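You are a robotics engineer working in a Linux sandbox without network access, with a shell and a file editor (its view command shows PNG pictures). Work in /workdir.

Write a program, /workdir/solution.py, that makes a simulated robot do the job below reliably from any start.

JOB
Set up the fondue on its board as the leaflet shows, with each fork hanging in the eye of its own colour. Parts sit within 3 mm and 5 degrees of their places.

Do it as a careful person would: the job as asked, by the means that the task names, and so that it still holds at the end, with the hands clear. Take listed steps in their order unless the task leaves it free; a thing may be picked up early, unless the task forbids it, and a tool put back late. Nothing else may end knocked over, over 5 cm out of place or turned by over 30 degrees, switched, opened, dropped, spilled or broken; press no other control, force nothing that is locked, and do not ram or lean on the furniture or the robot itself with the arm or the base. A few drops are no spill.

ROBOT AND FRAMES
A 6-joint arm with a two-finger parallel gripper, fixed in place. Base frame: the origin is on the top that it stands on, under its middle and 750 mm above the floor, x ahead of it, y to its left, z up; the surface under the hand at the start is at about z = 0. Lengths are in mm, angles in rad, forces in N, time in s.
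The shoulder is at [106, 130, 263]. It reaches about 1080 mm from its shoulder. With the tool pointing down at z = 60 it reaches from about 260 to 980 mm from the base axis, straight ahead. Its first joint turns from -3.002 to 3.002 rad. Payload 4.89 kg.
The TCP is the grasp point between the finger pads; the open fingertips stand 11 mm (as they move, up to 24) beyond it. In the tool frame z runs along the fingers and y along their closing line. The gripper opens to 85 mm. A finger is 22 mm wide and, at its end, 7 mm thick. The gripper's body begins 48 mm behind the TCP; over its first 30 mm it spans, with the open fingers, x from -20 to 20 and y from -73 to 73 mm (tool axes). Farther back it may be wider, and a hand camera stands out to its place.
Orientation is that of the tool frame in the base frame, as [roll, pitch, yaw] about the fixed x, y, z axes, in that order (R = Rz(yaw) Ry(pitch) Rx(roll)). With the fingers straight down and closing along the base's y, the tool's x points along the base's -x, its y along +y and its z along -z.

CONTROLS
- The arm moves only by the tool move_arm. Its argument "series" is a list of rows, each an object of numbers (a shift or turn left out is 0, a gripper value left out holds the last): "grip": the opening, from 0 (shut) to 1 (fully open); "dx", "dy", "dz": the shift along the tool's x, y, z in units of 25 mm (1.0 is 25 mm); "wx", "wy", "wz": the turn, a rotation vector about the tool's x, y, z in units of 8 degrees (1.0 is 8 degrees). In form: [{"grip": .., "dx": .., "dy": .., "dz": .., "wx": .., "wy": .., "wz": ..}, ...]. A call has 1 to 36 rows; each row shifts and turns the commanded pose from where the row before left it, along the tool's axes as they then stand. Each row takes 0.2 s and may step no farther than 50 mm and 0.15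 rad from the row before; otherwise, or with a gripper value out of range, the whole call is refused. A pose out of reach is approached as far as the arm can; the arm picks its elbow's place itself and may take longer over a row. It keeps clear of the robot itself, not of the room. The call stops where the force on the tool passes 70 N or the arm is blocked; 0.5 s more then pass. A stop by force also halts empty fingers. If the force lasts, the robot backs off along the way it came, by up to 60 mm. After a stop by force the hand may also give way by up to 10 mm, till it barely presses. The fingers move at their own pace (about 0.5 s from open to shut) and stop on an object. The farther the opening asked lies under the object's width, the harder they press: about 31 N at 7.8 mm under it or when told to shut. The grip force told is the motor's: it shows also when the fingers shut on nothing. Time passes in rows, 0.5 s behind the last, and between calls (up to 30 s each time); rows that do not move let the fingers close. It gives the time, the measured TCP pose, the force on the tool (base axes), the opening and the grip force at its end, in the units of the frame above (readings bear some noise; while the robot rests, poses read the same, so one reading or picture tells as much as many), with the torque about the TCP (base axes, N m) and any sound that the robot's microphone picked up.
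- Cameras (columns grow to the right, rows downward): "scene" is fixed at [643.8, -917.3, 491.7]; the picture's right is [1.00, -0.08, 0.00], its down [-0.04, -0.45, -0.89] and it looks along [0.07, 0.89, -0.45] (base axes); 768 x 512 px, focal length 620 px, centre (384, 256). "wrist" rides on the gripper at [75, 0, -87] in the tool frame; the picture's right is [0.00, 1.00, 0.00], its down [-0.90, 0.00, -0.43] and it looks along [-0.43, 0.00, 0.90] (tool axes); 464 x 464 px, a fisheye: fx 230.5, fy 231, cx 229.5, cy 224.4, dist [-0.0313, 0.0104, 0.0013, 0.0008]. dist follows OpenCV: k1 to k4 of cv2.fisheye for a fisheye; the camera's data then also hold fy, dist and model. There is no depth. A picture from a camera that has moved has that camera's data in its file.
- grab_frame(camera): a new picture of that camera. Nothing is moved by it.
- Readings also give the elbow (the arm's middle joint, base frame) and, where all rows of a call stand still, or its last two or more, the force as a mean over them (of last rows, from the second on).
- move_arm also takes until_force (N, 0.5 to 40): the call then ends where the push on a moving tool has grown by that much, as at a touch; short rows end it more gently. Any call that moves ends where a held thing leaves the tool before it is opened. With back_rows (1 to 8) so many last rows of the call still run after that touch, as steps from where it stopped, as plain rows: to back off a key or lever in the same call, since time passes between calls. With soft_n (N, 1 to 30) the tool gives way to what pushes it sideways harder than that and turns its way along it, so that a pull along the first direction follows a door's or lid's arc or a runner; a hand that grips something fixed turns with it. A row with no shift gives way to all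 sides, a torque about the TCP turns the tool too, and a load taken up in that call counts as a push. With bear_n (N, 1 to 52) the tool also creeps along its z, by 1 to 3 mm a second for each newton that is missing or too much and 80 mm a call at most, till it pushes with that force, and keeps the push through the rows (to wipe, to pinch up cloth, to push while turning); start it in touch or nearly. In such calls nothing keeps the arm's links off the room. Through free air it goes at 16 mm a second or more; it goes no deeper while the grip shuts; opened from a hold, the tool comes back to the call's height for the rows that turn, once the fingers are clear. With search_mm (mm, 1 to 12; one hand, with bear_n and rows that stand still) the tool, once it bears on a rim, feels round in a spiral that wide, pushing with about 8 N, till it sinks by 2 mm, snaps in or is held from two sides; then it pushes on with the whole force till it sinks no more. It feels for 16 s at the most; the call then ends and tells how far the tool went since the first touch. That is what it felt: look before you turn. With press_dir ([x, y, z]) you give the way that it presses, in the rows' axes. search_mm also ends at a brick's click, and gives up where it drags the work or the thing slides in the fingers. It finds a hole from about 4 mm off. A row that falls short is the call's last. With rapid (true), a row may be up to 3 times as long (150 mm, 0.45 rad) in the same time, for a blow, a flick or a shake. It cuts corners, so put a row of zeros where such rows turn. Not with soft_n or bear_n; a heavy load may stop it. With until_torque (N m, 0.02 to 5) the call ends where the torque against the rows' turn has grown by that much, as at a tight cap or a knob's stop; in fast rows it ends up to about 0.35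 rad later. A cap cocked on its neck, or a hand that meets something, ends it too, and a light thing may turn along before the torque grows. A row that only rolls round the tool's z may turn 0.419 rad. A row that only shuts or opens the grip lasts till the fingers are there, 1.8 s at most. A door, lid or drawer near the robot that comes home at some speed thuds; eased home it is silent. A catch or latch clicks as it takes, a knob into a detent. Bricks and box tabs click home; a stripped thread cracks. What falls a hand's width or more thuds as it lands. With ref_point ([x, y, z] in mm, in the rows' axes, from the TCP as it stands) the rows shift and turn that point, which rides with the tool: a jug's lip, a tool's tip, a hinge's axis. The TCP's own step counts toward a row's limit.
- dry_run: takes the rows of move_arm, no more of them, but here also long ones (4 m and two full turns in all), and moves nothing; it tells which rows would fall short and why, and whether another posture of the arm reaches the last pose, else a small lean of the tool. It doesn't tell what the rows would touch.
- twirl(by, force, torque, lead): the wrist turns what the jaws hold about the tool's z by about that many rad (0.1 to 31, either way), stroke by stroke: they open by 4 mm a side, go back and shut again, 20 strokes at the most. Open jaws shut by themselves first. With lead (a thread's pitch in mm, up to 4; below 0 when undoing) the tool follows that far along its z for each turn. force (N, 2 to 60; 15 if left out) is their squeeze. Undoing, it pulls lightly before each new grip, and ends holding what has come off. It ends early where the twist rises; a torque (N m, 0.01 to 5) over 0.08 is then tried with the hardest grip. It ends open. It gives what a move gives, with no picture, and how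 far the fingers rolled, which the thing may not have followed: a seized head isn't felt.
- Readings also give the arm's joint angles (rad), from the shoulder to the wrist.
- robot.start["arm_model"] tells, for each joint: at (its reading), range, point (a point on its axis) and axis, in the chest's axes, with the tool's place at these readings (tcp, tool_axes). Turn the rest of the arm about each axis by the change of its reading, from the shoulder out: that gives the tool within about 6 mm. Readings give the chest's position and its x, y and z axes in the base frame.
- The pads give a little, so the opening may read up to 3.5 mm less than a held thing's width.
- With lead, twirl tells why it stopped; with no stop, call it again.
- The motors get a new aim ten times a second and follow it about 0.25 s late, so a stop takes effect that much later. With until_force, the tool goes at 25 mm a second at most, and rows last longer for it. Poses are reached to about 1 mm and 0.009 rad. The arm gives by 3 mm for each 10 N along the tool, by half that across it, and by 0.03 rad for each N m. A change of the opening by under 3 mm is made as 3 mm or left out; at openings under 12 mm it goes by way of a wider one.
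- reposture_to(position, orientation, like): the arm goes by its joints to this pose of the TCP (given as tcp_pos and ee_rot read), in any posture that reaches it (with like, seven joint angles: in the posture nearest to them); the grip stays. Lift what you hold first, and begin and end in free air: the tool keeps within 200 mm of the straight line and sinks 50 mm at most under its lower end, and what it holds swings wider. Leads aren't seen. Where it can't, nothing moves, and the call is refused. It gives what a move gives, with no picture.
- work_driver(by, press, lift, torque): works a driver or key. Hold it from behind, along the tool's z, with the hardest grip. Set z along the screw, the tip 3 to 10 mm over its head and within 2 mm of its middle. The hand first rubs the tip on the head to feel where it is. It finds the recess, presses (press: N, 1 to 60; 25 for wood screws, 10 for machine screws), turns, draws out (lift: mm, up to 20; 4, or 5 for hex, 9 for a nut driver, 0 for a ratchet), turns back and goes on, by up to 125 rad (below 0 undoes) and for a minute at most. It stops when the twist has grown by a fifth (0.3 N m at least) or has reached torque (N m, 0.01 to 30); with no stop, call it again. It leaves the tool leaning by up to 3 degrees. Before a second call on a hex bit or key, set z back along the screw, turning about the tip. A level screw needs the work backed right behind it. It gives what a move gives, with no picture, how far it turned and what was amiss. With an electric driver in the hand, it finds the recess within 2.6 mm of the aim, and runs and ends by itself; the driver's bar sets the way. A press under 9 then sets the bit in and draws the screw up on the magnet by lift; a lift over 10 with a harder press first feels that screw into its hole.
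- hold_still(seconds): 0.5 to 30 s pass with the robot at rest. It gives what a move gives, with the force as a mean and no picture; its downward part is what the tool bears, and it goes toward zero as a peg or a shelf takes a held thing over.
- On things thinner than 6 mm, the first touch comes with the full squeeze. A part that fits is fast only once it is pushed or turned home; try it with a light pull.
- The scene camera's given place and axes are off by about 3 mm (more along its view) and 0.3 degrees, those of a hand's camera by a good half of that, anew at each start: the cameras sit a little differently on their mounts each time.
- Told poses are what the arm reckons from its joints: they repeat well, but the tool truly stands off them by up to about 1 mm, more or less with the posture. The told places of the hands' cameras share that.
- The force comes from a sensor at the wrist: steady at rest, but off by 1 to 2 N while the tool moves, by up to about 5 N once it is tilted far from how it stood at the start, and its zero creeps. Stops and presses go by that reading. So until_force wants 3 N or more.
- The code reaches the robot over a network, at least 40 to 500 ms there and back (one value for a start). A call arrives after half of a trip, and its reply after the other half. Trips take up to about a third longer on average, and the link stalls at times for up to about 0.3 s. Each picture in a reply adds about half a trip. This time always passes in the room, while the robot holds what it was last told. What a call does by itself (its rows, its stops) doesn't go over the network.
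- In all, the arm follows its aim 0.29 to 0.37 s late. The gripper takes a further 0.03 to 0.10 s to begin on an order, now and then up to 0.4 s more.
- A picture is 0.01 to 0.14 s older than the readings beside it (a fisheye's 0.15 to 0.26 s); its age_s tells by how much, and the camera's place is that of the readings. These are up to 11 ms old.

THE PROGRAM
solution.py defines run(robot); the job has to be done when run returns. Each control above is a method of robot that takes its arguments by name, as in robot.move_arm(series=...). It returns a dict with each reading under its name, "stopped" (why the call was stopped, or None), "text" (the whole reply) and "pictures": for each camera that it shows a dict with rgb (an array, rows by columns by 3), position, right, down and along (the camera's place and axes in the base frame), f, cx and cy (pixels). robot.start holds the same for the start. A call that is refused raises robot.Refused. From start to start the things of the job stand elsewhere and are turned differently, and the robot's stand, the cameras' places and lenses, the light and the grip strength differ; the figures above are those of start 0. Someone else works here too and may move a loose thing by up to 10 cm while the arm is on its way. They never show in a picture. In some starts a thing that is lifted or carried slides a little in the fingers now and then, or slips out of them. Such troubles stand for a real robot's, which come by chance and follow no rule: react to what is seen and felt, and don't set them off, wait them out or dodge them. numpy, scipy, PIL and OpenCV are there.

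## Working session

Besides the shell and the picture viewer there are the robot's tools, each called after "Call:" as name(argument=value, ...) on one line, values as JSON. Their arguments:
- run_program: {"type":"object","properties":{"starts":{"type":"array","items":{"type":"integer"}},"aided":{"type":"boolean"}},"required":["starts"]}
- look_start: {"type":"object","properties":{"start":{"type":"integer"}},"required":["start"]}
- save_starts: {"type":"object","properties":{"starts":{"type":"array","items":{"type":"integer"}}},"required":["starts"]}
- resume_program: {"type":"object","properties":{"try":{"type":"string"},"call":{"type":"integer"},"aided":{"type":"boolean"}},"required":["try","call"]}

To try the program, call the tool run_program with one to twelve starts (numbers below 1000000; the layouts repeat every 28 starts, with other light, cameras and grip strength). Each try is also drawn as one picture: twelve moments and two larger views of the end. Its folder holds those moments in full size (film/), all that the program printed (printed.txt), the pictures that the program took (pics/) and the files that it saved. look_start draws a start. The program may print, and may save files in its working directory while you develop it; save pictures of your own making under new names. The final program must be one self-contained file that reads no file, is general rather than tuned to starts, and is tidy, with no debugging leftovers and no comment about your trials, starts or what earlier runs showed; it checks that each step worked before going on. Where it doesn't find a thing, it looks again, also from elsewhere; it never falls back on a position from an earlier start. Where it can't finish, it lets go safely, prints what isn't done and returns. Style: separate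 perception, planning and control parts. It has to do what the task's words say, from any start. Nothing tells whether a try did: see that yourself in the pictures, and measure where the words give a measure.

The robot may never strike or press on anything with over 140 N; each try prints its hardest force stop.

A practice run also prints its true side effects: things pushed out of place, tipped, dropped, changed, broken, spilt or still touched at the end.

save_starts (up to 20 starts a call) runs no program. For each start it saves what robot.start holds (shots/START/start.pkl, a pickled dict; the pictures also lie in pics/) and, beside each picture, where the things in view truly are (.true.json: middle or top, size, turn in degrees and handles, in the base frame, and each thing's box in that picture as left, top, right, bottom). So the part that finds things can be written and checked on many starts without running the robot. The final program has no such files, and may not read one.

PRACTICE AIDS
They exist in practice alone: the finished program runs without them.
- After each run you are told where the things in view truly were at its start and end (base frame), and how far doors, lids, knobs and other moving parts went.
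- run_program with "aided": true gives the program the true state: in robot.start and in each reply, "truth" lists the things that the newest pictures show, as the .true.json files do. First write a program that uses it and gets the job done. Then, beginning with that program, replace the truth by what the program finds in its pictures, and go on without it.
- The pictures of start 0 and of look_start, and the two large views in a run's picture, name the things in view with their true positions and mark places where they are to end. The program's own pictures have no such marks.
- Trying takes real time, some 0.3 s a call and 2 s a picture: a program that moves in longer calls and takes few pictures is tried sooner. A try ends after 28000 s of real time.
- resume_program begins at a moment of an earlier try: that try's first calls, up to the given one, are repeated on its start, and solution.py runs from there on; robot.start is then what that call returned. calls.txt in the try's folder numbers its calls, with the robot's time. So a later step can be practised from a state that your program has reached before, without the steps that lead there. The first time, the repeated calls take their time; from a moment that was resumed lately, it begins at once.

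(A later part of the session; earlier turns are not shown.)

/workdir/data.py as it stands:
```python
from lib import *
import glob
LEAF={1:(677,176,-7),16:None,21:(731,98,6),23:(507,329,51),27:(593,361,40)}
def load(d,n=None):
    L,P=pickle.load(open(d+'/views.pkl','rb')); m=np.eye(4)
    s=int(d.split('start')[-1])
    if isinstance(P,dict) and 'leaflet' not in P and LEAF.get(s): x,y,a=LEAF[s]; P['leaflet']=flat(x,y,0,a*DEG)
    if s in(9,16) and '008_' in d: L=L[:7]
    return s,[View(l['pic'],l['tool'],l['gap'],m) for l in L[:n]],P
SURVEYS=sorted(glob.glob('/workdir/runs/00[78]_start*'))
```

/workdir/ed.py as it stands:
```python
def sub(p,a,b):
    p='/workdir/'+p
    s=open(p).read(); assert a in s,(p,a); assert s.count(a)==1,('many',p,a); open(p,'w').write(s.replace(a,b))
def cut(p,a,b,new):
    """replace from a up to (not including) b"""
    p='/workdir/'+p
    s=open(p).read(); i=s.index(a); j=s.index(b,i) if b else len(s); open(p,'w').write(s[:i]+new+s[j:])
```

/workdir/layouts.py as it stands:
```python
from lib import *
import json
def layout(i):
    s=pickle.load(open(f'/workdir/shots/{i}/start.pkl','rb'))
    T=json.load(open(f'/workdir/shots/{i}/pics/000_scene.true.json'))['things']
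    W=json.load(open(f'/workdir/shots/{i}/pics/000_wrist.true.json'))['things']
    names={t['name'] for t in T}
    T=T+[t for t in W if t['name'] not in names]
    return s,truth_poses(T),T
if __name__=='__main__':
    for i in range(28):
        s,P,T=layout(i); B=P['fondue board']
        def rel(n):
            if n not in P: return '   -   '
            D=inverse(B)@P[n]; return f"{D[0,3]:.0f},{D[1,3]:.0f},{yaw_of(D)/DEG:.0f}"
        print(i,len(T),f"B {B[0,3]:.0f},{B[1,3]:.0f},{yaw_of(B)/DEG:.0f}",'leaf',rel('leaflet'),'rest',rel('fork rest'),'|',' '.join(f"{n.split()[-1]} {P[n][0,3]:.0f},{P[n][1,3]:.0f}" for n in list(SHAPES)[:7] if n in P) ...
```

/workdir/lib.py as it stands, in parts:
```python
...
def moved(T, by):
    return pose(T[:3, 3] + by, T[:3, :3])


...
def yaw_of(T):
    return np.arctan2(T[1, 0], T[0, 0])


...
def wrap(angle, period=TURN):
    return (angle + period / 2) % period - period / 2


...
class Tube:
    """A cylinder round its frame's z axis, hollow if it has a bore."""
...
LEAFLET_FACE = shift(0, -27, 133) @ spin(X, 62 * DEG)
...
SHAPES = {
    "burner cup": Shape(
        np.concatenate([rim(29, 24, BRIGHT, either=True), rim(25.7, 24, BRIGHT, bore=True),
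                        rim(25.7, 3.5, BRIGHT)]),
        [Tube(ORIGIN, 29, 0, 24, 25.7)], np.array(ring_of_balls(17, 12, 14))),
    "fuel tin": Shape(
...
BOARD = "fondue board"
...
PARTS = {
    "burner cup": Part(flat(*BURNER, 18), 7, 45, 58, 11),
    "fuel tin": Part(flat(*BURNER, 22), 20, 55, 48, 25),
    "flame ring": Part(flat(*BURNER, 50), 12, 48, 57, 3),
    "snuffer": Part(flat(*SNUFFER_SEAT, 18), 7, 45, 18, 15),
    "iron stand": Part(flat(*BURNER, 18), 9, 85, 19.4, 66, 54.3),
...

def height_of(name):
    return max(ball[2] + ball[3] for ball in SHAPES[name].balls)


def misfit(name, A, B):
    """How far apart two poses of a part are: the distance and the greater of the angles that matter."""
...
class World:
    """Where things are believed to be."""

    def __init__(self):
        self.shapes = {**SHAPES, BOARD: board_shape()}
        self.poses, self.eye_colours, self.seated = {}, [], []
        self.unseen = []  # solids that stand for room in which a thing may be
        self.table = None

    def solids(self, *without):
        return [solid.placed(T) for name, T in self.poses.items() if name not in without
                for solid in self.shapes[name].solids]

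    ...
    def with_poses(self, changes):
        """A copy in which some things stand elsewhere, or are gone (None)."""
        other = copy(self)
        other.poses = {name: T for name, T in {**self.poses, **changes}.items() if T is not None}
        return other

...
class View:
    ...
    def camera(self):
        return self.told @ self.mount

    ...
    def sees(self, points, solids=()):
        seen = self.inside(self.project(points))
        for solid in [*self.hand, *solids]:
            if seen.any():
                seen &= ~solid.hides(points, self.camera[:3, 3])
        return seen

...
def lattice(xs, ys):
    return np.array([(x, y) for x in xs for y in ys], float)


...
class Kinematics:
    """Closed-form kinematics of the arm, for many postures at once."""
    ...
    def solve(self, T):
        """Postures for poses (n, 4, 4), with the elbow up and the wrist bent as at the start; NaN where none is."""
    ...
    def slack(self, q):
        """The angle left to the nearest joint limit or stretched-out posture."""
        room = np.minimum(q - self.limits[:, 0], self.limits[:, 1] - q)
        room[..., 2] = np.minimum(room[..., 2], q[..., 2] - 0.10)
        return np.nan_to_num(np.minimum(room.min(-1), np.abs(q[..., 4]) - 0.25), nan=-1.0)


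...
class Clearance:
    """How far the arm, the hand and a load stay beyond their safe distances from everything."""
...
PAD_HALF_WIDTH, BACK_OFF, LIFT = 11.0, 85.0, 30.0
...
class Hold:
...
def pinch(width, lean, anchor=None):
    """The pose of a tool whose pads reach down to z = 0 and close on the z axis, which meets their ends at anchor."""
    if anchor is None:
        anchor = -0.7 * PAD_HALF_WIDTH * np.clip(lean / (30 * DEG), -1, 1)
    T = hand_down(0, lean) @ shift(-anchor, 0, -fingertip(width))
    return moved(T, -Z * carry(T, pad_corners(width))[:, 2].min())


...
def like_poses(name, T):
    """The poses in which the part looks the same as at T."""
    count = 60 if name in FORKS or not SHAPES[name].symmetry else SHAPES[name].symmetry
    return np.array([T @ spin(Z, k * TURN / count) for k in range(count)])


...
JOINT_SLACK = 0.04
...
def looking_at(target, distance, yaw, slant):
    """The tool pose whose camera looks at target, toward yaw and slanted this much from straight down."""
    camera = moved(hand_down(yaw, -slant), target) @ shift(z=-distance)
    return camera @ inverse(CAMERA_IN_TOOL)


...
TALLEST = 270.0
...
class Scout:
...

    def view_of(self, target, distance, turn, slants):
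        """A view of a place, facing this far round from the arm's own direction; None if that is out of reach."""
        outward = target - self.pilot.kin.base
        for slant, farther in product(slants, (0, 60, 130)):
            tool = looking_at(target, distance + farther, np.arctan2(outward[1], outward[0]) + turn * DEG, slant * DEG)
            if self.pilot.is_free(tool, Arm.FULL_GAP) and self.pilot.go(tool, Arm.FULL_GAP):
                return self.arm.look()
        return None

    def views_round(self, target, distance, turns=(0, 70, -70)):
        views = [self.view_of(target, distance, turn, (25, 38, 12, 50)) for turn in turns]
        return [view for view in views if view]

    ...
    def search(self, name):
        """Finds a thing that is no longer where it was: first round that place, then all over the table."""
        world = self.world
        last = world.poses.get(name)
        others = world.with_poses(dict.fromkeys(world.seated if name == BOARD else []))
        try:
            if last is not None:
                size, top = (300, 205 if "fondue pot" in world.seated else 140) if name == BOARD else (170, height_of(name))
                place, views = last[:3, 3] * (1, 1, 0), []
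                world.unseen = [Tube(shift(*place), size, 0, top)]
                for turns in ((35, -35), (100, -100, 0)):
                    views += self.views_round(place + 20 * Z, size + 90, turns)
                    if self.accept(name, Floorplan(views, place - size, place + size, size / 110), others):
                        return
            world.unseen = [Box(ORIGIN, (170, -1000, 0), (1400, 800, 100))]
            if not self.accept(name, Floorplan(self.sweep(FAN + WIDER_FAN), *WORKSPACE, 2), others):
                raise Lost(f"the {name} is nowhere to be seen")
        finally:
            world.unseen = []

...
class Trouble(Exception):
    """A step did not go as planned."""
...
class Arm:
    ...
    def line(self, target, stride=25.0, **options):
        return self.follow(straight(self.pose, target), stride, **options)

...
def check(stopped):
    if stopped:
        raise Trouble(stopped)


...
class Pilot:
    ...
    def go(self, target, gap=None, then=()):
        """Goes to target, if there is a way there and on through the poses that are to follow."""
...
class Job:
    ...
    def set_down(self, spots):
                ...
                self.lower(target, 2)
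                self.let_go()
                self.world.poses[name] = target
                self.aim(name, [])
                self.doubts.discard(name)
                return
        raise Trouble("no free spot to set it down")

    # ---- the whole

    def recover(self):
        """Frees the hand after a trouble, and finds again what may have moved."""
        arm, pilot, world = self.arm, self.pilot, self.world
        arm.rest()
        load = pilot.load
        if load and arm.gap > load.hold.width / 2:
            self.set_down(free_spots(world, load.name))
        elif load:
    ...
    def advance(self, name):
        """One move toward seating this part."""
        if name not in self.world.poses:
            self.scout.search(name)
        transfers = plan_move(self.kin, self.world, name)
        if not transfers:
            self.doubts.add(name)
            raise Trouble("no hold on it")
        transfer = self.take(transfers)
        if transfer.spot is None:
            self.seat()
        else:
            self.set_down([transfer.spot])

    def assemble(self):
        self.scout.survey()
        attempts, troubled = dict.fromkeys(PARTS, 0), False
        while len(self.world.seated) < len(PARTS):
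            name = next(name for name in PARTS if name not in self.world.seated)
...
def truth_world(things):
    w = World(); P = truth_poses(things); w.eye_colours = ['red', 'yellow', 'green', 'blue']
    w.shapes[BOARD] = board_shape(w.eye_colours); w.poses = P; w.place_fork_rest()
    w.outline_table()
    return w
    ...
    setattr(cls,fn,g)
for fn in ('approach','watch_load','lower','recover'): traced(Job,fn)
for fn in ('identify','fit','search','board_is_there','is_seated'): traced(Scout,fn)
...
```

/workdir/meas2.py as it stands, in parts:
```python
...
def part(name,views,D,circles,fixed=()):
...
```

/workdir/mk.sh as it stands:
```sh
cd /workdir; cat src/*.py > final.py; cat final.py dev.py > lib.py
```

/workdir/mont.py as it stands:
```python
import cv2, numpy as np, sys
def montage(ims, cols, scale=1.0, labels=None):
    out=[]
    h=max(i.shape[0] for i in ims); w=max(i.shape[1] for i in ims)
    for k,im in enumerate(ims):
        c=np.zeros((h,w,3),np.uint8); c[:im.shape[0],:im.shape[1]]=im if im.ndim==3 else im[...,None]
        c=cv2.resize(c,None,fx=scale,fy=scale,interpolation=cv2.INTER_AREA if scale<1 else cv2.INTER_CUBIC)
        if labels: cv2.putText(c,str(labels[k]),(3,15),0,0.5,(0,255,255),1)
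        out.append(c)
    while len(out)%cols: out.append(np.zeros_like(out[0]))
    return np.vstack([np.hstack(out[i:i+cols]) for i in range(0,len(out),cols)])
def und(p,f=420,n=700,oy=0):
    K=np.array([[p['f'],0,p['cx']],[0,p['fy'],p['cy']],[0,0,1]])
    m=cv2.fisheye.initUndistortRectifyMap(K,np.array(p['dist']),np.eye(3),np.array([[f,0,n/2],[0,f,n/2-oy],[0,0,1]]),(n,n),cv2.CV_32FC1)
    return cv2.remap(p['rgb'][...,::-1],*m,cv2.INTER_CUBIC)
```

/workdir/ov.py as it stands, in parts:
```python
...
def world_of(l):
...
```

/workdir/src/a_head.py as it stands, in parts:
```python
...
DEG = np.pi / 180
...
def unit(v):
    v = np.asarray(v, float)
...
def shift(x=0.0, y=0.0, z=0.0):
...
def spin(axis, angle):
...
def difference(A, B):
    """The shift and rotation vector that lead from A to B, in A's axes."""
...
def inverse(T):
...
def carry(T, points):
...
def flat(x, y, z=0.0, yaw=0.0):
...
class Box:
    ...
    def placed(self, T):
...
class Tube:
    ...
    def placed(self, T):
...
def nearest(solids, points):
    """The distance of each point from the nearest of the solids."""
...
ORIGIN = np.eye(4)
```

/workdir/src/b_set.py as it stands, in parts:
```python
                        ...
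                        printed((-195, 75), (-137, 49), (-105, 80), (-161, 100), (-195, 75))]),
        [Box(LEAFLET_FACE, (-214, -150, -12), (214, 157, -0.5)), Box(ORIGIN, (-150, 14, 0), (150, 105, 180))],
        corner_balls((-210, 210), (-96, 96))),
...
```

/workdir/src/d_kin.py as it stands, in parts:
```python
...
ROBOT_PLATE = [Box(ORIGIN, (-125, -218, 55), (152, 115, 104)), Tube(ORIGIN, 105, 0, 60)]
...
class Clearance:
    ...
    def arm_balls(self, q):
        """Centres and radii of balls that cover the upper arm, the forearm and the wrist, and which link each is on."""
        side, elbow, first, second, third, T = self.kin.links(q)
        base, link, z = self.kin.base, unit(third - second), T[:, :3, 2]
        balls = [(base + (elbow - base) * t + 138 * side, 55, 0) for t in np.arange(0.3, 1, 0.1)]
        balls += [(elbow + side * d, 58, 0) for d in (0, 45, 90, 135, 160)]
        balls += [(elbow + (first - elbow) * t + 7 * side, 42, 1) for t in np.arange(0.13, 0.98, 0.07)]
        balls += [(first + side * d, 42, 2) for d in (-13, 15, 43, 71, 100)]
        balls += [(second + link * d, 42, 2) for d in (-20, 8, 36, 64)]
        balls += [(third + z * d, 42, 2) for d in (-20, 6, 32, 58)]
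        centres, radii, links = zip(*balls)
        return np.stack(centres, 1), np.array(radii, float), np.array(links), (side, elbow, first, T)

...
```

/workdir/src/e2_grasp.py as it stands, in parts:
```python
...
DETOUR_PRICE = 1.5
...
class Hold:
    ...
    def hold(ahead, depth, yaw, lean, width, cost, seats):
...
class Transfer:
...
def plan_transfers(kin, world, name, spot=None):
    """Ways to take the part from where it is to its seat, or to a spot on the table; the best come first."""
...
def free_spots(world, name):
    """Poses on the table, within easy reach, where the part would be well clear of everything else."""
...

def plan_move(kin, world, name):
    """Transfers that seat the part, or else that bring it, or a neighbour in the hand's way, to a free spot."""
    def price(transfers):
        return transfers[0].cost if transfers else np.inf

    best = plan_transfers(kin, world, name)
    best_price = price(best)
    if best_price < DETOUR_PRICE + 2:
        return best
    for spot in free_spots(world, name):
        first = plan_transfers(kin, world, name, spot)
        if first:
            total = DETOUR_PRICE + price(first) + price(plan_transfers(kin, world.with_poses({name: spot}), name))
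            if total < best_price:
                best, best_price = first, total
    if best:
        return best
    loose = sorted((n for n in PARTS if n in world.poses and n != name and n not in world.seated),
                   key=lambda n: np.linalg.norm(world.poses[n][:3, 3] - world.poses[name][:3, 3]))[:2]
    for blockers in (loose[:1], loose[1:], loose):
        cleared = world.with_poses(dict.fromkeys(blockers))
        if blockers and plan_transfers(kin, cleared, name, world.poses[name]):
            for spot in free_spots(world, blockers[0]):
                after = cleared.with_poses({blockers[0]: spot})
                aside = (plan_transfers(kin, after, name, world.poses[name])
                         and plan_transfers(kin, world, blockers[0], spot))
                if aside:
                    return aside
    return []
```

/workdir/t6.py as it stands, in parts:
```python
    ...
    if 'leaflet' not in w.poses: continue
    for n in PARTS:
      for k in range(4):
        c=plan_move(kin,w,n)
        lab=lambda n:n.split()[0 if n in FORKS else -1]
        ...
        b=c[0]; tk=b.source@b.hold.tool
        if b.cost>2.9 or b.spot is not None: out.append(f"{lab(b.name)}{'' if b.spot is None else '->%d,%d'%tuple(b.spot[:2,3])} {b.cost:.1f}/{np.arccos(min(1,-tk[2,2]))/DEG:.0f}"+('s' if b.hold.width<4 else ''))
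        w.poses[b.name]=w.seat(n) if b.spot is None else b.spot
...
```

```bash
cd /workdir && cat > t18.py <<'E'
from layouts import *
LEAF={0:(502,327,63),19:(597,-145,1),16:(632,-141,-5),27:(592,362,40),25:(477,303,35)}
for i in LEAF:
    s,P,T=layout(i); w=truth_world(T); kin=Kinematics(s)
    x,y,a=LEAF[i]; w.poses['leaflet']=flat(x,y,0,a*DEG)
    n='burner cup'; src=like_poses(n,w.poses[n]); az=np.arctan2(src[0][1,3],src[0][0,3]-60)
    print(i)
    for lean in (30,38,45,52,60,68):
        out=[]
        for sign in (1,-1):
          for hgt,anchor in ((4,None),(4,8)):
            h=Hold(shift(z=hgt)@pinch(58,sign*lean*DEG,anchor and sign*anchor),58,16,0)
            tools=src@h.tool; q=kin.solve(tools); ok=kin.slack(q)>JOINT_SLACK
            if not ok.any(): out.append('-'); continue
            def sp(names): return Clearance(kin,[x.placed(w.poses[k]) for k in names for x in w.shapes[k].solids])(q[ok],74)
            a=sp(['leaflet',BOARD]); b=sp([k for k in w.poses if k!=n]); c=np.minimum(sp([k for k in w.poses if k not in (n,'fondue pot')]),99); d=sp([k for k in w.poses if k not in (n,'iron stand')])
            out.append(f"{a.max():.0f}/{b.max():.0f}/p{c.max():.0f}/s{d.max():.0f}")
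        print('  ',lean,'  '.join(out))
E
python t18.py
```

```text
0
   30 -52/-52/p-52/s-52  -33/-33/p-33/s-33  -52/-52/p-52/s-52  -33/-33/p-33/s-33
   38 -36/-36/p-36/s-36  -22/-22/p-22/s-22  -35/-35/p-35/s-35  -21/-21/p-21/s-21
   45 -33/-33/p-33/s-33  -25/-25/p-25/s-25  -33/-33/p-33/s-33  -25/-25/p-25/s-25
   52 -26/-26/p-26/s-26  -22/-23/p-23/s-22  -26/-26/p-26/s-26  -22/-23/p-23/s-22
   60 -24/-31/p-31/s-24  -19/-37/p-37/s-19  -25/-31/p-31/s-25  -25/-37/p-37/s-25
   68 -39/-45/p-45/s-39  -33/-45/p-45/s-33  -44/-45/p-45/s-44  -44/-45/p-45/s-44
19
   30 -  -53/-53/p-53/s-53  -  -53/-53/p-53/s-53
   38 -50/-50/p-50/s-50  -31/-31/p-31/s-31  -50/-50/p-50/s-50  -31/-31/p-31/s-31
   45 -42/-42/p-42/s-42  -30/-30/p-30/s-30  -42/-42/p-42/s-42  -30/-30/p-30/s-30
   52 -45/-45/p-45/s-45  -44/-44/p-44/s-44  -45/-45/p-45/s-45  -42/-42/p-42/s-42
   60 -47/-47/p-47/s-47  -41/-41/p-41/s-41  -47/-47/p-47/s-47  -41/-41/p-41/s-41
   68 -50/-50/p-50/s-50  -47/-47/p-47/s-47  -50/-50/p-50/s-50  -47/-47/p-47/s-47
16
   30 -  -  -  -
   38 -19/-19/p-19/s-19  -3/-7/p-7/s-3  -19/-19/p-19/s-19  -3/-8/p-8/s-3
   45 -27/-27/p-27/s-27  -12/-21/p-21/s-12  -26/-26/p-26/s-26  -12/-16/p-16/s-12
   52 -15/-25/p-25/s-15  3/-26/p-26/s3  -15/-25/p-25/s-15  -6/-26/p-26/s-6
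   60 -6/-34/p-34/s-6  -5/-39/p-39/s-5  -25/-34/p-32/s-25  -25/-39/p-34/s-25
   68 -45/-47/p-47/s-45  -43/-43/p-43/s-43  -45/-47/p-47/s-45  -44/-44/p-44/s-44
27
   30 -  -  -  -
   38 -20/-20/p-20/s-20  -6/-16/p-16/s-6  -20/-20/p-20/s-20  -6/-12/p-12/s-6
   45 -19/-25/p-25/s-19  -9/-31/p-31/s-9  -19/-21/p-21/s-19  -9/-28/p-28/s-9
   52 -22/-36/p-36/s-22  -19/-41/p-41/s-19  -22/-36/p-36/s-22  -19/-40/p-40/s-19
   60 -26/-43/p-43/s-26  -24/-46/p-33/s-24  -25/-43/p-25/s-26  -25/-43/p-25/s-25
   68 -45/-45/p-45/s-45  -48/-48/p-48/s-48  -45/-45/p-45/s-45  -48/-48/p-48/s-48
25
   30 -  1/-1/p-1/s1  -  1/-6/p-6/s1
   38 5/1/p1/s5  13/-5/p-5/s13  5/-4/p-4/s5  13/-5/p-5/s13
   45 12/-8/p-7/s12  18/-13/p-13/s18  10/-7/p-6/s10  10/-12/p-12/s10
   52 15/-24/p-18/s15  19/-25/p-20/s19  -6/-24/p-14/s-6  -6/-24/p-16/s-6
   60 -1/-39/p-30/s-5  -1/-36/p-29/s-5  -25/-39/p-25/s-25  -25/-36/p-25/s-25
   68 -44/-44/p-44/s-44  -41/-41/p-41/s-41  -44/-44/p-44/s-44  -44/-44/p-44/s-44
```

```bash
cd /workdir && python - <<'E'
from data import *
from mont import montage
ims=[]
im=cv2.imread('shots/0/pics/000_scene.png'); ims.append(cv2.resize(im[30:260,140:370],(460,460),interpolation=cv2.INTER_CUBIC))
c=[]
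for d in SURVEYS:
    s,V,P=load(d)
    if 'leaflet' not in P: continue
    F=P['leaflet']@LEAFLET_FACE
    for k,v in enumerate(V):
        e=carry(inverse(F),v.camera[:3,3]); pts=carry(F,[(-210,150,0),(0,150,0),(0,0,-60),(-200,0,-60)])
        if e[2]<0: c.append((v.sees(pts).sum(),-e[2],s,k,v))
c.sort(key=lambda a:(-a[0],-a[1]))
for a in c[:2]: ims.append(a[4].rgb[...,::-1].astype(np.uint8)); print(a[:4])
cv2.imwrite('v/a.png',montage(ims,3,1.0))
E
grep -h -A12 '"leaflet"' shots/4/pics/000_scene.true.json | head -30; python -c "
import json;print([t for t in json.load(open('/workdir/shots/4/pics/000_scene.true.json'))['things'] if t['name']=='leaflet'])"
```

```text
(np.int64(3), np.float64(71.7527439287544), 9, 0)
(np.int64(0), np.float64(140.97384739536184), 9, 5)
{"time_s": 0.0, "things": [{"name": "fondue board", "centre": [650.0, -3.0, 68.0], "size": [300.0, 180.0, 135.0], "yaw": 45.0, "tilt": 0, "foot_top_z": [0.0, 135.0], "box": [300, 206, 495, 322]}, {"name": "burner cup", "centre": [1082.0, 228.0, 12.0], "size": [58.0, 58.0, 24.0], "yaw": 76.0, "tilt": 0, "foot_top_z": [0.0, 24.0], "box": [617, 397, 671, 444]}, {"name": "fuel tin", "centre": [696.0, -189.0, 20.0], "size": [48.0, 48.0, 40.0], "yaw": 40.0, "tilt": 0, "foot_top_z": [0.0, 40.0], "box": [276, 269, 306, 304]}, {"name": "flame ring", "centre": [785.0, -100.0, 8.0], "size": [57.0, 57.0, 16.0], "yaw": 73.0, "tilt": 0, "foot_top_z": [0.0, 16.0], "box": [333, 303, 369, 331]}, {"name": "snuffer", "centre": [836.0, -41.0, 16.0], "size": [42.0, 42.0, 31.0], "yaw": 137.0, "tilt": 0, "foot_top_z": [0.0, 31.0], "box": [380, 316, 407, 343]}, {"name": "iron stand", "centre": [955.0, 112.0, 43.0], "size": [128.0, 128.0, 86.0], "yaw": -31.0, "tilt": 0, "foot_top_z": [0.0, 86.0], "box": [474, 297, 573, 392]}, {"name":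 "fondue pot", "centre": [833.0, 280.0, 36.0], "size": [140.0, 201.0, 72.0], "yaw": 152.0, "tilt": 0, "foot_top_z": [0.0, 72.0], "box": [529, 253, 666, 330]}, {"name": "pot lid", "centre": [380.0, -127.0, 20.0], "size": [142.0, 142.0, 39.0], "yaw": 45.0, "tilt": 0, "foot_top_z": [0.0, 39.0], "box": [283, 199, 350, 230]}, {"name": "fondue fork", "centre": [522.0, -292.0, 20.0], "size": [14.0, 14.0, 176.0], "yaw": -47.0, "tilt": 90, "foot_top_z": [13.0, 27.0], "box": [201, 229, 267, 259]}, {"name": "fondue fork", "centre": [497.0, -265.0, 20.0], "size": [14.0, 14.0, 176.0], "yaw": -47.0, "tilt": 90, "foot_top_z": [13.0, 27.0], "box": [216, 223, 281, 252]}, {"name": "fondue fork", "centre": [473.0, -239.0, 20.0], "size": [14.0, 14.0, 176.0], "yaw": -47.0, "tilt": 90, "foot_top_z": [13.0, 27.0], "box": [230, 217, 295, 245]}, {"name": "fondue fork", "centre": [448.0, -213.0, 20.0], "size": [14.0, 14.0, 176.0], "yaw": -47.0, "tilt": 90, "foot_top_z": [13.0, 27.0], "box": [244, 212, 308, 238]}, {"name": "fork rest", "centre": [484.0, -254.0, 12.0], "size": [170.0, 144.0, 24.0], "yaw": -137.0, "tilt": 0, "foot_top_z": [0.0, 24.0], "box": [198, 218, 312, 270]}, {"name": "leaflet", "centre": [548.0, 366.0, 133.0], "size": [420.0, 193.0, 265.0], "yaw": 34.0, "tilt": 0, "foot_top_z": [0.0, 265.0], "box": [458, 81, 719, 287]}]}
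[{'name': 'leaflet', 'centre': [548.0, 366.0, 133.0], 'size': [420.0, 193.0, 265.0], 'yaw': 34.0, 'tilt': 0, 'foot_top_z': [0.0, 265.0], 'box': [458, 81, 719, 287]}]
```

View /workdir/v/a.png

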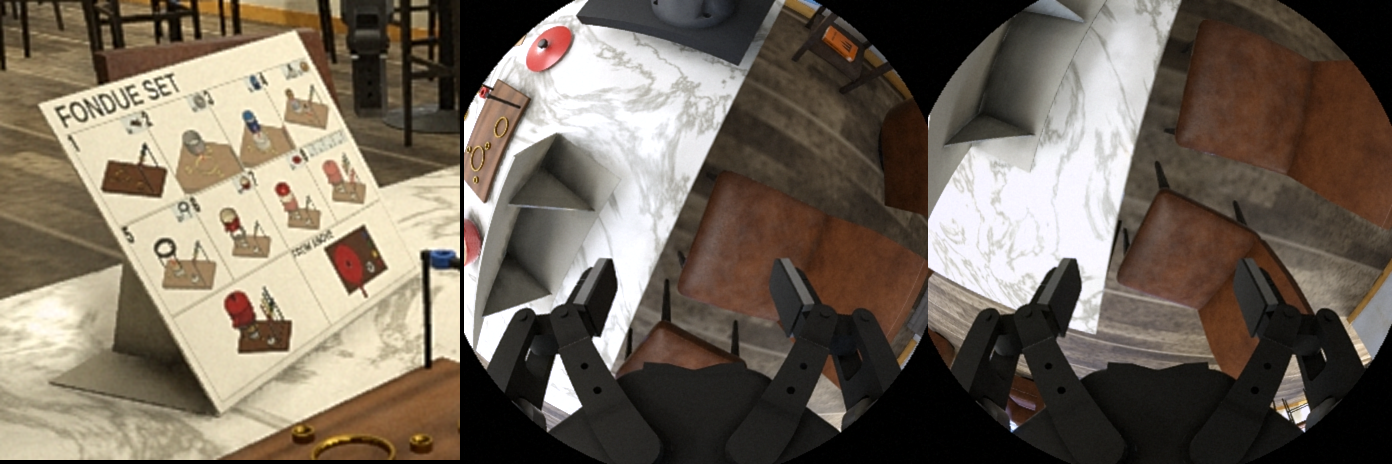

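```bash
cd /workdir && python - <<'E'
from ed import *
sub('src/b_set.py','''[Box(LEAFLET_FACE, (-214, -150, -12), (214, 157, -0.5)), Box(ORIGIN, (-150, 14, 0), (150, 105, 180))],''','''[Box(LEAFLET_FACE, (-211, -150, -5), (211, 151, -0.5)), Box(ORIGIN, (-210, -90, 0), (210, 97, 3)),
         Box(ORIGIN, (-115, 14, 0), (115, 97, 180))],''')
sub('src/d_kin.py','138 * side, 55, 0)','138 * side, 52, 0)')
cut('src/e2_grasp.py','def plan_move(',None,'''def price(transfers):
    return transfers[0].cost if transfers else np.inf


def plan_move(kin, world, name):
    """Transfers that seat the part, or else that bring it, or a neighbour in the hand's way, to a free spot.

    Gives them with the price of all that it takes to seat the part."""
    best = plan_transfers(kin, world, name)
    best_price = price(best)
    if best_price < DETOUR_PRICE + 2:
        return best_price, best
    for spot in free_spots(world, name):
        first = plan_transfers(kin, world, name, spot)
        if DETOUR_PRICE + price(first) < best_price:
            total = DETOUR_PRICE + price(first) + price(plan_transfers(kin, world.with_poses({name: spot}), name))
            if total < best_price:
                best, best_price = first, total
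    if best:
        return best_price, best
    loose = sorted((n for n in PARTS if n in world.poses and n != name and n not in world.seated),
                   key=lambda n: np.linalg.norm(world.poses[n][:3, 3] - world.poses[name][:3, 3]))[:2]
    for blockers in (loose[:1], loose[1:], loose):
        cleared = world.with_poses(dict.fromkeys(blockers))
        if blockers and plan_transfers(kin, cleared, name, world.poses[name]):
            for spot in free_spots(world, blockers[0]):
                after = plan_transfers(kin, cleared.with_poses({blockers[0]: spot}), name, world.poses[name])
                aside = after and plan_transfers(kin, world, blockers[0], spot)
                if aside:
                    return 2 * DETOUR_PRICE * len(blockers) + price(aside) + price(after), aside
    return np.inf, []


LEAFLET_GRIPS = [LEAFLET_FACE @ shift(0, 140, -1.5) @ spin(X, 90 * DEG) @ spin(Z, turn) for turn in (0, np.pi)]


def plan_leaflet_shift(kin, world, name, present_price):
    """A pose of the leaflet, near its own, that lets the outstretched arm get at the part; None if that gains little."""
    if present_price < 5:
        return None
    free_price = plan_move(kin, world.with_poses({"leaflet": None}), name)[0]
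    if not free_price + 2 < present_price:
        return None
    home, others = world.poses["leaflet"], world.solids("leaflet") + ROBOT_PLATE
    foot = np.pad(lattice(range(-210, 211, 30), (-96, 0, 96)), ((0, 0), (0, 1)), constant_values=10)
    best, best_price = None, present_price - 1
    for back, turn in ((25, 0), (15, -8), (15, 8), (20, -13), (20, 13), (30, -18), (30, 18)):
        T = home @ flat(0, back, 0, turn * DEG)
        if best_price > free_price + 0.3 and nearest(others, carry(T, foot)).min() > 15:
            shifted_price = plan_move(kin, world.with_poses({"leaflet": T}), name)[0]
            if shifted_price < best_price - 0.2:
                best, best_price = T, shifted_price
    return best
''')
sub('t6.py','c=plan_move(kin,w,n)','''pr,c=plan_move(kin,w,n); S=plan_leaflet_shift(kin,w,n,pr)
        if S is not None: out.append(f"LEAF{difference(w.poses['leaflet'],S)[[1,5]]*(1,57.3)} {pr:.1f}"); w.poses['leaflet']=S; pr,c=plan_move(kin,w,n); out.append(f'{pr:.1f}')''')
sub('t6.py','for n in PARTS:','for n in list(PARTS)[:7]:')
sub('t6.py',"+('s' if b.hold.width<4 else ''))","+('s' if b.hold.width<4 else '')+('' if b.hold.seats else 'c'))")
E
sh mk.sh; python t6.py
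```

```text
0 LEAF[ 30. -18.] inf 2.3 22s
1  3s
2  2s
4 cup->525,125 4.3/34c 21s
6  3s
9  3s
10  3s
11 LEAF[15. -8.] 6.1 2.8 14s
12  3s
14  2s
16 cup->425,-275 5.4/36c 17s
17  3s
18  3s
19 LEAF[ 30. -18.] inf 3.7 cup 3.7/38 39s
20  2s
21  2s
23 LEAF[ 20. -13.] 6.4 4.1 cup 4.1/32 27s
24 cup 4.0/25 5s
25 cup 4.5/38 4s
27 stand->350,100 0.5/0 cup->550,125 5.0/34c 17s
```

```bash
cd /workdir && python - <<'E'
from ed import *
sub('src/e2_grasp.py','''            shifted_price = plan_move(kin, world.with_poses({"leaflet": T}), name)[0]
            if shifted_price < best_price - 0.2:
                best, best_price = T, shifted_price''','''            shifted_price = plan_move(kin, world.with_poses({"leaflet": T}), name)[0] + 0.05 * abs(turn)
            if shifted_price < best_price:
                best, best_price = T, shifted_price''')
sub('src/e2_grasp.py','best_price > free_price + 0.3 and','best_price > free_price + 0.05 * abs(turn) and')
sub('src/g_job.py','''        transfers = plan_move(self.kin, self.world, name)
        if not transfers:''','''        cost, transfers = plan_move(self.kin, self.world, name)
        if self.leaflet_home is None:
            aside = plan_leaflet_shift(self.kin, self.world, name, cost)
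            if aside is not None:
                self.leaflet_home = self.world.poses["leaflet"]
                self.move_leaflet(aside)
                cost, transfers = plan_move(self.kin, self.world, name)
        if not transfers:''')
sub('src/g_job.py','''            self.set_down([transfer.spot])

''','''            self.set_down([transfer.spot])
        if self.leaflet_home is not None and name in self.world.seated:
            home, self.leaflet_home = self.leaflet_home, None
            self.move_leaflet(home)

''')
sub('src/g_job.py','''believed to be

''','''believed to be
        self.leaflet_home = None  # set while the leaflet stands aside

''')
sub('src/g_job.py','''    # ---- the whole
''','''    def move_leaflet(self, target):
        """Takes the leaflet by its top edge and stands it at a pose near by."""
        arm, world = self.arm, self.world
        self.scout.search("leaflet")
        self.doubts.add("leaflet")
        for grip in LEAFLET_GRIPS:
            start, end = world.poses["leaflet"] @ grip, target @ grip
            if self.pilot.go(start @ shift(z=-BACK_OFF), 50, [start, end]):
                break
        else:
            raise Trouble("no way to reach the leaflet")
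        check(arm.line(start, 6, until_force=6))
        arm.grip(0)
        if arm.gap > 0.5:
            check(arm.line(moved(start, 6 * Z), 2) or arm.line(moved(end, 6 * Z), 6) or arm.line(end, 2))
        arm.grip(50)
        check(arm.line(arm.pose @ shift(z=-BACK_OFF), 15))
        world.poses["leaflet"] = target
        self.scout.search("leaflet")
        self.doubts.discard("leaflet")

    # ---- the whole
''')
sub('src/f2_scout.py','''                size, top = (300, 205 if "fondue pot" in world.seated else 140) if name == BOARD else (170, height_of(name))
                place, views = last[:3, 3] * (1, 1, 0), []
                world.unseen = [Tube(shift(*place), size, 0, top)]
                for turns in ((35, -35), (100, -100, 0)):
                    views += self.views_round(place + 20 * Z, size + 90, turns)
''','''                size, top = {BOARD: (300, 205), "leaflet": (320, TALLEST)}.get(name, (170, 90))
                place, views = last[:3, 3] * (1, 1, 0), []
                world.unseen = [Tube(shift(*place), size, 0, top)]
                facing = wrap(yaw_of(last) + 90 * DEG - self.bearing(place)) / DEG if name == "leaflet" else 0
                for turns in ((35, -35), (100, -100, 0)):
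                    views += self.views_round(place + top / 3 * Z, size + 90, facing + np.array(turns))
''')
sub('src/f2_scout.py','''        outward = target - self.pilot.kin.base
        for slant, farther in product(slants, (0, 60, 130)):
            tool = looking_at(target, distance + farther, np.arctan2(outward[1], outward[0]) + turn * DEG, slant * DEG)
''','''        for slant, farther in product(slants, (0, 60, 130)):
            tool = looking_at(target, distance + farther, self.bearing(target) + turn * DEG, slant * DEG)
''')
sub('src/f2_scout.py','''    def view_of(''','''    def bearing(self, place):
        return np.arctan2(*(place - self.pilot.kin.base)[1::-1])

    def view_of(''')
sub('src/c0_world.py','''def height_of(name):
    return max(ball[2] + ball[3] for ball in SHAPES[name].balls)


''','')
sub('dev.py',"'lower','recover')","'lower','recover','move_leaflet')")
E
sh mk.sh; cp lib.py solution.py
```

```text
(no output)
```

Call:
run_program(starts=[28,30,53], aided=true)

```text
start 28: the program ran to its end; ended at 675 s after 457 calls; force stops 0; side effects: none; picture: runs/013_start28/film.png
truly, at the start (base frame, mm): fondue board middle [653.0, 15.0, 68.0], turned 46.0 degrees; burner cup middle [1062.0, 237.0, 12.0], turned -122.0 degrees; fuel tin middle [742.0, -163.0, 20.0], turned 51.0 degrees; flame ring middle [795.0, -79.0, 8.0], turned 93.0 degrees; snuffer middle [631.0, -220.0, 16.0], turned 136.0 degrees; iron stand middle [943.0, 82.0, 43.0], turned -140.0 degrees; fondue pot middle [845.0, 237.0, 36.0], turned -35.0 degrees; pot lid middle [387.0, -140.0, 20.0], turned 23.0 degrees; fondue fork middle [550.0, -369.0, 20.0], turned -52.0 degrees; fondue fork middle [528.0, -341.0, 20.0], turned -52.0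 degrees; fondue fork middle [506.0, -313.0, 20.0], turned -52.0 degrees; fondue fork middle [484.0, -284.0, 20.0], turned -52.0 degrees; fork rest middle [515.0, -328.0, 12.0], turned -142.0 degrees
truly, at the end (base frame, mm): fondue board middle [653.0, 15.0, 68.0], turned 46.0 degrees; burner cup middle [612.0, -28.0, 30.0], turned -76.0 degrees; fuel tin middle [612.0, -28.0, 42.0], turned 66.0 degrees; flame ring middle [612.0, -29.0, 58.0], turned 96.0 degrees; snuffer middle [725.0, 17.0, 34.0], turned 129.0 degrees; iron stand middle [612.0, -28.0, 61.0], turned 166.0 degrees; fondue pot middle [634.0, -49.0, 133.0], turned 47.0 degrees; pot lid middle [613.0, -28.0, 182.0], turned 58.0 degrees; fondue fork middle [722.0, 113.0, 113.0], turned 109.0 degrees; fondue fork middle [776.0, 60.0, 113.0], turned 86.0 degrees; fondue fork middle [695.0, 139.0, 113.0], turned 124.0 degrees; fondue fork middle [749.0, 86.0, 113.0], turned 42.0 degrees; leaflet middle [497.0, 327.0, 133.0], turned 62.0 degrees
16 burner cup: the arm fell short | 31 fuel tin: it is not where it was

start 30: the program ran to its end; ended at 684 s after 294 calls; force stops 0; side effects: fondue lid is still touched; picture: runs/013_start30/film.png
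truly, at the start (base frame, mm): fondue board middle [469.0, -140.0, 68.0], turned 1.0 degrees; burner cup middle [1019.0, -290.0, 12.0], turned -113.0 degrees; fuel tin middle [579.0, -337.0, 20.0], turned -60.0 degrees; flame ring middle [432.0, -385.0, 8.0], turned 2.0 degrees; snuffer middle [868.0, -360.0, 16.0], turned -119.0 degrees; iron stand middle [741.0, -348.0, 43.0], turned -71.0 degrees; fondue pot middle [850.0, -136.0, 36.0], turned 103.0 degrees; pot lid middle [207.0, -82.0, 20.0], turned 13.0 degrees; fondue fork middle [140.0, -392.0, 20.0], turned -99.0 degrees; fondue fork middle [146.0, -356.0, 20.0], turned -99.0 degrees; fondue fork middle [151.0, -321.0, 20.0], turned -99.0 degrees; fondue fork middle [157.0, -285.0, 20.0], turned -99.0 degrees; leaflet middle [583.0, 123.0, 133.0], turned -4.0 degrees
truly, at the end (base frame, mm): fondue board middle [469.0, -140.0, 68.0], turned 1.0 degrees; burner cup middle [409.0, -142.0, 30.0], turned 177.0 degrees; fuel tin middle [410.0, -142.0, 42.0], turned -52.0 degrees; flame ring middle [410.0, -142.0, 58.0], turned 21.0 degrees; snuffer middle [521.0, -190.0, 34.0], turned -74.0 degrees; iron stand middle [409.0, -141.0, 61.0], turned -119.0 degrees; fondue pot middle [410.0, -172.0, 133.0], turned 1.0 degrees; pot lid middle [207.0, -82.0, 49.0], turned 14.0 degrees; fondue fork middle [140.0, -392.0, 20.0], turned -99.0 degrees; fondue fork middle [146.0, -356.0, 20.0], turned -99.0 degrees; fondue fork middle [151.0, -321.0, 20.0], turned -99.0 degrees; fondue fork middle [157.0, -285.0, 20.0], turned -99.0 degrees; fork rest middle [146.0, -338.0, 12.0], turned 171.0 degrees; leaflet middle [583.0, 123.0, 133.0], turned -4.0 degrees
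Not done: the pot lid can't be brought to its place
67 pot lid: no way to carry it | 67 pot lid: no free spot to set it down | 67 pot lid: no free spot to set it down | 67 pot lid: no free spot to set it down | 67 pot lid: no free spot to set it down | 67 pot lid: no free spot to set it down | 67 pot lid: no free spot to set it down | 67 pot lid: no free spot to set it down | 67 pot lid: no free spot to set it down

start 53: the program ran to its end; ended at 633 s after 416 calls; force stops 0; side effects: none; picture: runs/013_start53/film.png
truly, at the start (base frame, mm): fondue board middle [658.0, 11.0, 68.0], turned -135.0 degrees; burner cup middle [1076.0, 234.0, 12.0], turned 0.0 degrees; fuel tin middle [686.0, -219.0, 20.0], turned -137.0 degrees; flame ring middle [764.0, -100.0, 8.0], turned -100.0 degrees; snuffer middle [870.0, -25.0, 16.0], turned 56.0 degrees; iron stand middle [959.0, 117.0, 43.0], turned 30.0 degrees; fondue pot middle [850.0, 263.0, 36.0], turned 130.0 degrees; pot lid middle [372.0, -98.0, 20.0], turned 18.0 degrees; fondue fork middle [543.0, -269.0, 20.0], turned -42.0 degrees; fondue fork middle [516.0, -245.0, 20.0], turned -42.0 degrees; fondue fork middle [489.0, -221.0, 20.0], turned -42.0 degrees; fondue fork middle [463.0, -197.0, 20.0], turned -42.0 degrees; fork rest middle [501.0, -234.0, 12.0], turned -132.0 degrees
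truly, at the end (base frame, mm): fondue board middle [658.0, 11.0, 68.0], turned -135.0 degrees; burner cup middle [701.0, 54.0, 30.0], turned 60.0 degrees; fuel tin middle [701.0, 53.0, 42.0], turned -115.0 degrees; flame ring middle [700.0, 54.0, 58.0], turned -91.0 degrees; snuffer middle [586.0, 9.0, 34.0], turned -59.0 degrees; iron stand middle [701.0, 54.0, 61.0], turned -15.0 degrees; fondue pot middle [678.0, 74.0, 133.0], turned -134.0 degrees; pot lid middle [701.0, 54.0, 182.0], turned 52.0 degrees; fondue fork middle [589.0, -87.0, 113.0], turned 144.0 degrees; fondue fork middle [535.0, -33.0, 113.0], turned 8.0 degrees; fondue fork middle [616.0, -113.0, 113.0], turned -71.0 degrees; fondue fork middle [562.0, -60.0, 113.0], turned 141.0 degrees; fork rest middle [501.0, -234.0, 12.0], turned -132.0 degrees; leaflet middle [477.0, 303.0, 133.0], turned 35.0 degrees
```

```bash
cd /workdir && sed -n '1,200p' runs/013_start28/events.txt | cut -c1-110 | awk 'NR<=75' && cat > t19.py <<'E'
from ov import *
from layouts import layout
L,V=views('013_start30'); l=L[-1]; w=world_of(l); kin=Kinematics(layout(2)[0])
q=kin.solve(l['tool'])[0]; print(q,l['tool'][:3,3]); own=SHAPES['pot lid'].balls
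b=np.column_stack([carry(l['in_hand'],own[:,:3]),own[:,3]]); cl=Clearance(kin,w.solids('pot lid'))
print(cl(q,25),cl(q,25,b),cl(q,25,np.vstack([b,b-14*np.r_[l['in_hand'][:3,2],0]])))
E
python t19.py; tail -22 runs/013_start30/events.txt | sort | uniq -c | head
```

```text
8 37s identify fondue board True err -0.8,0.7,0.4 tilt 0
8 37s identify leaflet True
8 37s identify pot lid True err 0.1,1.5,0.7 tilt 0
8 37s identify fondue pot True err 0.7,1.0,-0.0 tilt 0
8 37s identify iron stand True err 0.5,0.7,0.1 tilt 0
10 52s identify red fork True err -1.2,0.7,0.0 tilt 90
10 52s identify yellow fork True err -0.1,1.5,0.1 tilt 90
10 52s identify green fork True err -1.5,1.0,0.0 tilt 90
10 52s identify blue fork True err -0.6,0.5,0.1 tilt 90
10 52s identify fuel tin True err -0.2,0.4,0.1 tilt 0
10 52s identify flame ring True err -0.6,0.9,0.0 tilt 0
10 52s identify snuffer True err -0.7,0.7,0.5 tilt 0
10 52s identify burner cup True err 3.2,1.0,0.0 tilt 0
14 81s fit fondue board 0.95/437 err -1.2,0.6,0.5 tilt 0
14 81s fit fondue board 0.98/377 err -0.7,0.3,0.5 tilt 0
14 81s fit fondue board 0.85/349 err 0.1,0.0,0.4 tilt 0
14 81s fit fondue board 0.88/437 err -1.3,-0.4,0.5 tilt 0
14 81s fit fondue board 0.95/437 err -1.3,0.6,0.5 tilt 0
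16 111s search leaflet  err 1.6,1.8,0.0 tilt 0
16 137s TROUBLE burner cup: the arm fell short
18 154s search leaflet  err 1.9,1.6,0.0 tilt 0
18 154s recover  
18 170s approach  burner cup cost 3.6 lean 38 w 58 seat
19 170s fit burner cup 0.87/158 err 0.3,-0.2,-0.0 tilt 0
19 170s fit burner cup 0.87/158 err 0.3,-0.2,-0.0 tilt 0
20 173s fit burner cup 0.77/333 err 0.0,-0.4,-0.1 tilt 0
20 173s fit burner cup 0.76/175 err 0.0,-0.4,-0.1 tilt 0
21 181s watch_load burner cup  err 0.7,-0.6,0.6 tilt 0
22 189s watch_load burner cup  err -0.0,0.0,0.6 tilt 1
22 189s fit fondue board 0.81/265 err -0.6,-0.8,0.4 tilt 0
22 189s board_is_there fondue board True 0.83/264 err -0.7,-0.2,0.4 tilt 0
23 192s watch_load burner cup  err -0.4,-0.4,0.9 tilt 0
23 192s fit fondue board 0.98/229 err -0.9,-0.8,0.4 tilt 0
23 192s board_is_there fondue board True 0.98/228 err -0.7,-0.2,0.4 tilt 0
24 201s watch_load burner cup  err -0.2,0.2,0.5 tilt 0
24 201s lower burner cup -0.6 err -0.2,0.2,0.5 tilt 0
25 206s fit burner cup 0.81/158 err -0.7,0.2,-0.1 tilt 0
25 206s is_seated burner cup True err -0.2,0.2,0.5 tilt 0
27 221s search leaflet  err 2.0,1.3,0.0 tilt 0
27 221s no route
29 251s search leaflet  err 1.2,1.3,0.0 tilt 0
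29 251s move_leaflet  
29 257s approach  fuel tin cost 0.1 lean 0 w 48 seat
30 258s fit fuel tin 0.64/115 err -0.6,-0.4,0.1 tilt 0
30 258s fit fuel tin 0.64/115 err -0.6,-0.4,0.1 tilt 0
31 260s fit fuel tin 0.34/230 err -57.6,-78.4,0.1 tilt 0
31 260s fit fuel tin 0.02/115 err -57.6,-78.4,0.1 tilt 0
31 260s TROUBLE fuel tin: it is not where it was
33 269s search fuel tin  err -0.8,0.0,0.0 tilt 0
33 269s recover  
33 272s approach  fuel tin cost 0.1 lean 0 w 48 seat
34 273s fit fuel tin 0.69/115 err -0.6,-0.1,0.1 tilt 0
34 273s fit fuel tin 0.69/115 err -0.6,-0.1,0.1 tilt 0
35 276s fit fuel tin 0.73/230 err -0.8,0.0,0.1 tilt 0
35 276s fit fuel tin 0.77/115 err -0.8,0.0,0.1 tilt 0
36 282s watch_load fuel tin  err -0.9,-0.2,0.5 tilt 0
37 287s watch_load fuel tin  err -0.3,0.2,0.0 tilt 0
37 287s fit fondue board 0.95/227 err -0.7,-0.6,0.4 tilt 0
37 287s board_is_there fondue board True 0.90/312 err -0.7,-0.2,0.4 tilt 0
38 289s watch_load fuel tin  err -0.3,-0.1,0.5 tilt 0
38 289s fit fondue board 0.96/218 err -0.6,-0.3,0.4 tilt 0
38 289s board_is_there fondue board True 0.92/301 err -0.7,-0.2,0.4 tilt 0
39 297s watch_load fuel tin  err -0.1,-0.7,0.2 tilt 0
39 297s lower fuel tin -0.3 err -0.1,-0.7,0.2 tilt 0
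40 302s fit fuel tin 0.85/107 err 0.4,-0.3,-0.0 tilt 0
40 302s is_seated fuel tin True err -0.1,-0.7,0.2 tilt 0
40 304s approach  flame ring cost 0.1 lean 0 w 57 seat
41 305s fit flame ring 0.67/83 err -0.3,0.2,0.0 tilt 0
41 305s fit flame ring 0.67/83 err -0.3,0.2,0.0 tilt 0
42 308s fit flame ring 0.69/166 err -0.2,0.2,0.1 tilt 0
42 308s fit flame ring 0.71/83 err -0.2,0.2,0.1 tilt 0
43 318s watch_load flame ring  err -0.2,-0.8,0.3 tilt 0
44 322s watch_load flame ring  err -0.7,-1.0,0.5 tilt 0
44 322s fit fondue board 0.97/226 err -0.7,-0.4,0.4 tilt 0
44 322s board_is_there fondue board True 0.91/358 err -0.7,-0.2,0.4 tilt 0
[-1.08  0.03  2.67  2.16  1.74 -0.29] [211.  -86.6  78.5]
[17.47] [-5.33] [-5.33]
      1 67 684s TROUBLE pot lid: no free spot to set it down
     21 67 684s no route
```

```bash
cd /workdir && cat >> t19.py <<'E'
bb=np.vstack([b,b-14*np.r_[l['in_hand'][:3,2],0]])
out=unit((l['tool'][:3,3]-kin.base)*(1,1,0))
for dz in (0,30,80,140):
    print(dz,[round(float(cl(kin.solve(moved(l['tool'],d*out+dz*Z)),25,bb)[0]),1) for d in (0,10,20,40,60,100,150)],[round(float(Clearance(kin,[])(kin.solve(moved(l['tool'],d*out+dz*Z)),25,bb)[0]),1) for d in (0,10,20,40,60,100,150)])
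L,V=views('013_start28')
for i in range(15,30): print(i,L[i]['tool'][:3,3].round(),[(t['centre'],t['yaw']) for t in L[i]['truth'] if t['name']=='leaflet'])
E
python t19.py; sed -n '40,75p' runs/013_start28/calls.txt | tr '\n' ';'
```

```text
[-1.08  0.03  2.67  2.16  1.74 -0.29] [211.  -86.6  78.5]
[17.47] [-5.33] [-5.33]
0 [-5.3, -5.3, -3.2, -2.2, -10.5, -36.8, -43.5] [-5.3, -5.3, -3.2, 2.2, 2.2, 2.2, 2.2]
30 [-31.5, -22.8, -14.1, 3.2, -0.9, -26.1, -71.8] [-31.5, -22.8, -14.1, 3.2, 20.6, 32.2, 32.2]
80 [-23.8, -22.8, -14.1, 3.3, -0.1, -28.0, -36.6] [-23.8, -22.8, -14.1, 3.3, 20.6, 55.3, 67.2]
140 [-9.8, 0.2, 10.2, 19.0, -0.1, -23.2, -24.5] [-9.8, 0.2, 10.2, 30.2, 50.2, 65.6, 67.2]
15 [598. 338. 374.] [([502.0, 327.0, 133.0], 63.0)]
16 [544. 237. 374.] [([502.0, 327.0, 133.0], 63.0)]
17 [598. 339. 374.] [([481.0, 329.0, 133.0], 48.0)]
18 [547. 237. 374.] [([481.0, 329.0, 133.0], 48.0)]
19 [1016.  198.  100.] []
20 [1038.  216.   67.] []
21 [1057.  234.   62.] []
22 [613. -35.  98.] [([481.0, 329.0, 133.0], 48.0)]
23 [612. -34.  70.] [([481.0, 329.0, 133.0], 48.0)]
24 [612. -34.  51.] [([481.0, 329.0, 133.0], 48.0)]
25 [610. -86. 117.] [([481.0, 329.0, 133.0], 48.0)]
26 [577. 316. 374.] [([481.0, 329.0, 133.0], 48.0)]
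27 [502. 232. 374.] [([481.0, 329.0, 133.0], 48.0)]
28 [597. 338. 373.] [([497.0, 327.0, 133.0], 62.0)]
29 [544. 237. 374.] [([497.0, 327.0, 133.0], 62.0)]
40 48.0 s hold_still;41 48.0 s grab_frame;42 48.1 s dry_run;43 51.0 s move_arm;44 52.0 s hold_still;45 52.1 s grab_frame;46 58.5 s dry_run;47 61.8 s move_arm;48 62.8 s hold_still;49 62.9 s grab_frame;50 63.0 s dry_run;51 66.9 s move_arm;52 67.9 s hold_still;53 68.0 s grab_frame;54 68.0 s dry_run;55 74.5 s move_arm;56 75.6 s hold_still;57 75.6 s grab_frame;58 75.7 s dry_run;59 79.6 s move_arm;60 80.7 s hold_still;61 80.7 s grab_frame;62 98.8 s dry_run;63 105.7 s move_arm;64 106.8 s hold_still;65 106.8 s grab_frame;66 106.9 s dry_run;67 110.0 s move_arm;68 111.0 s hold_still;69 111.1 s grab_frame;70 111.4 s dry_run;71 118.9 s move_arm;72 123.2 s move_arm;73 124.9 s move_arm;74 126.6 s move_arm;75 132.2 s move_arm;
```

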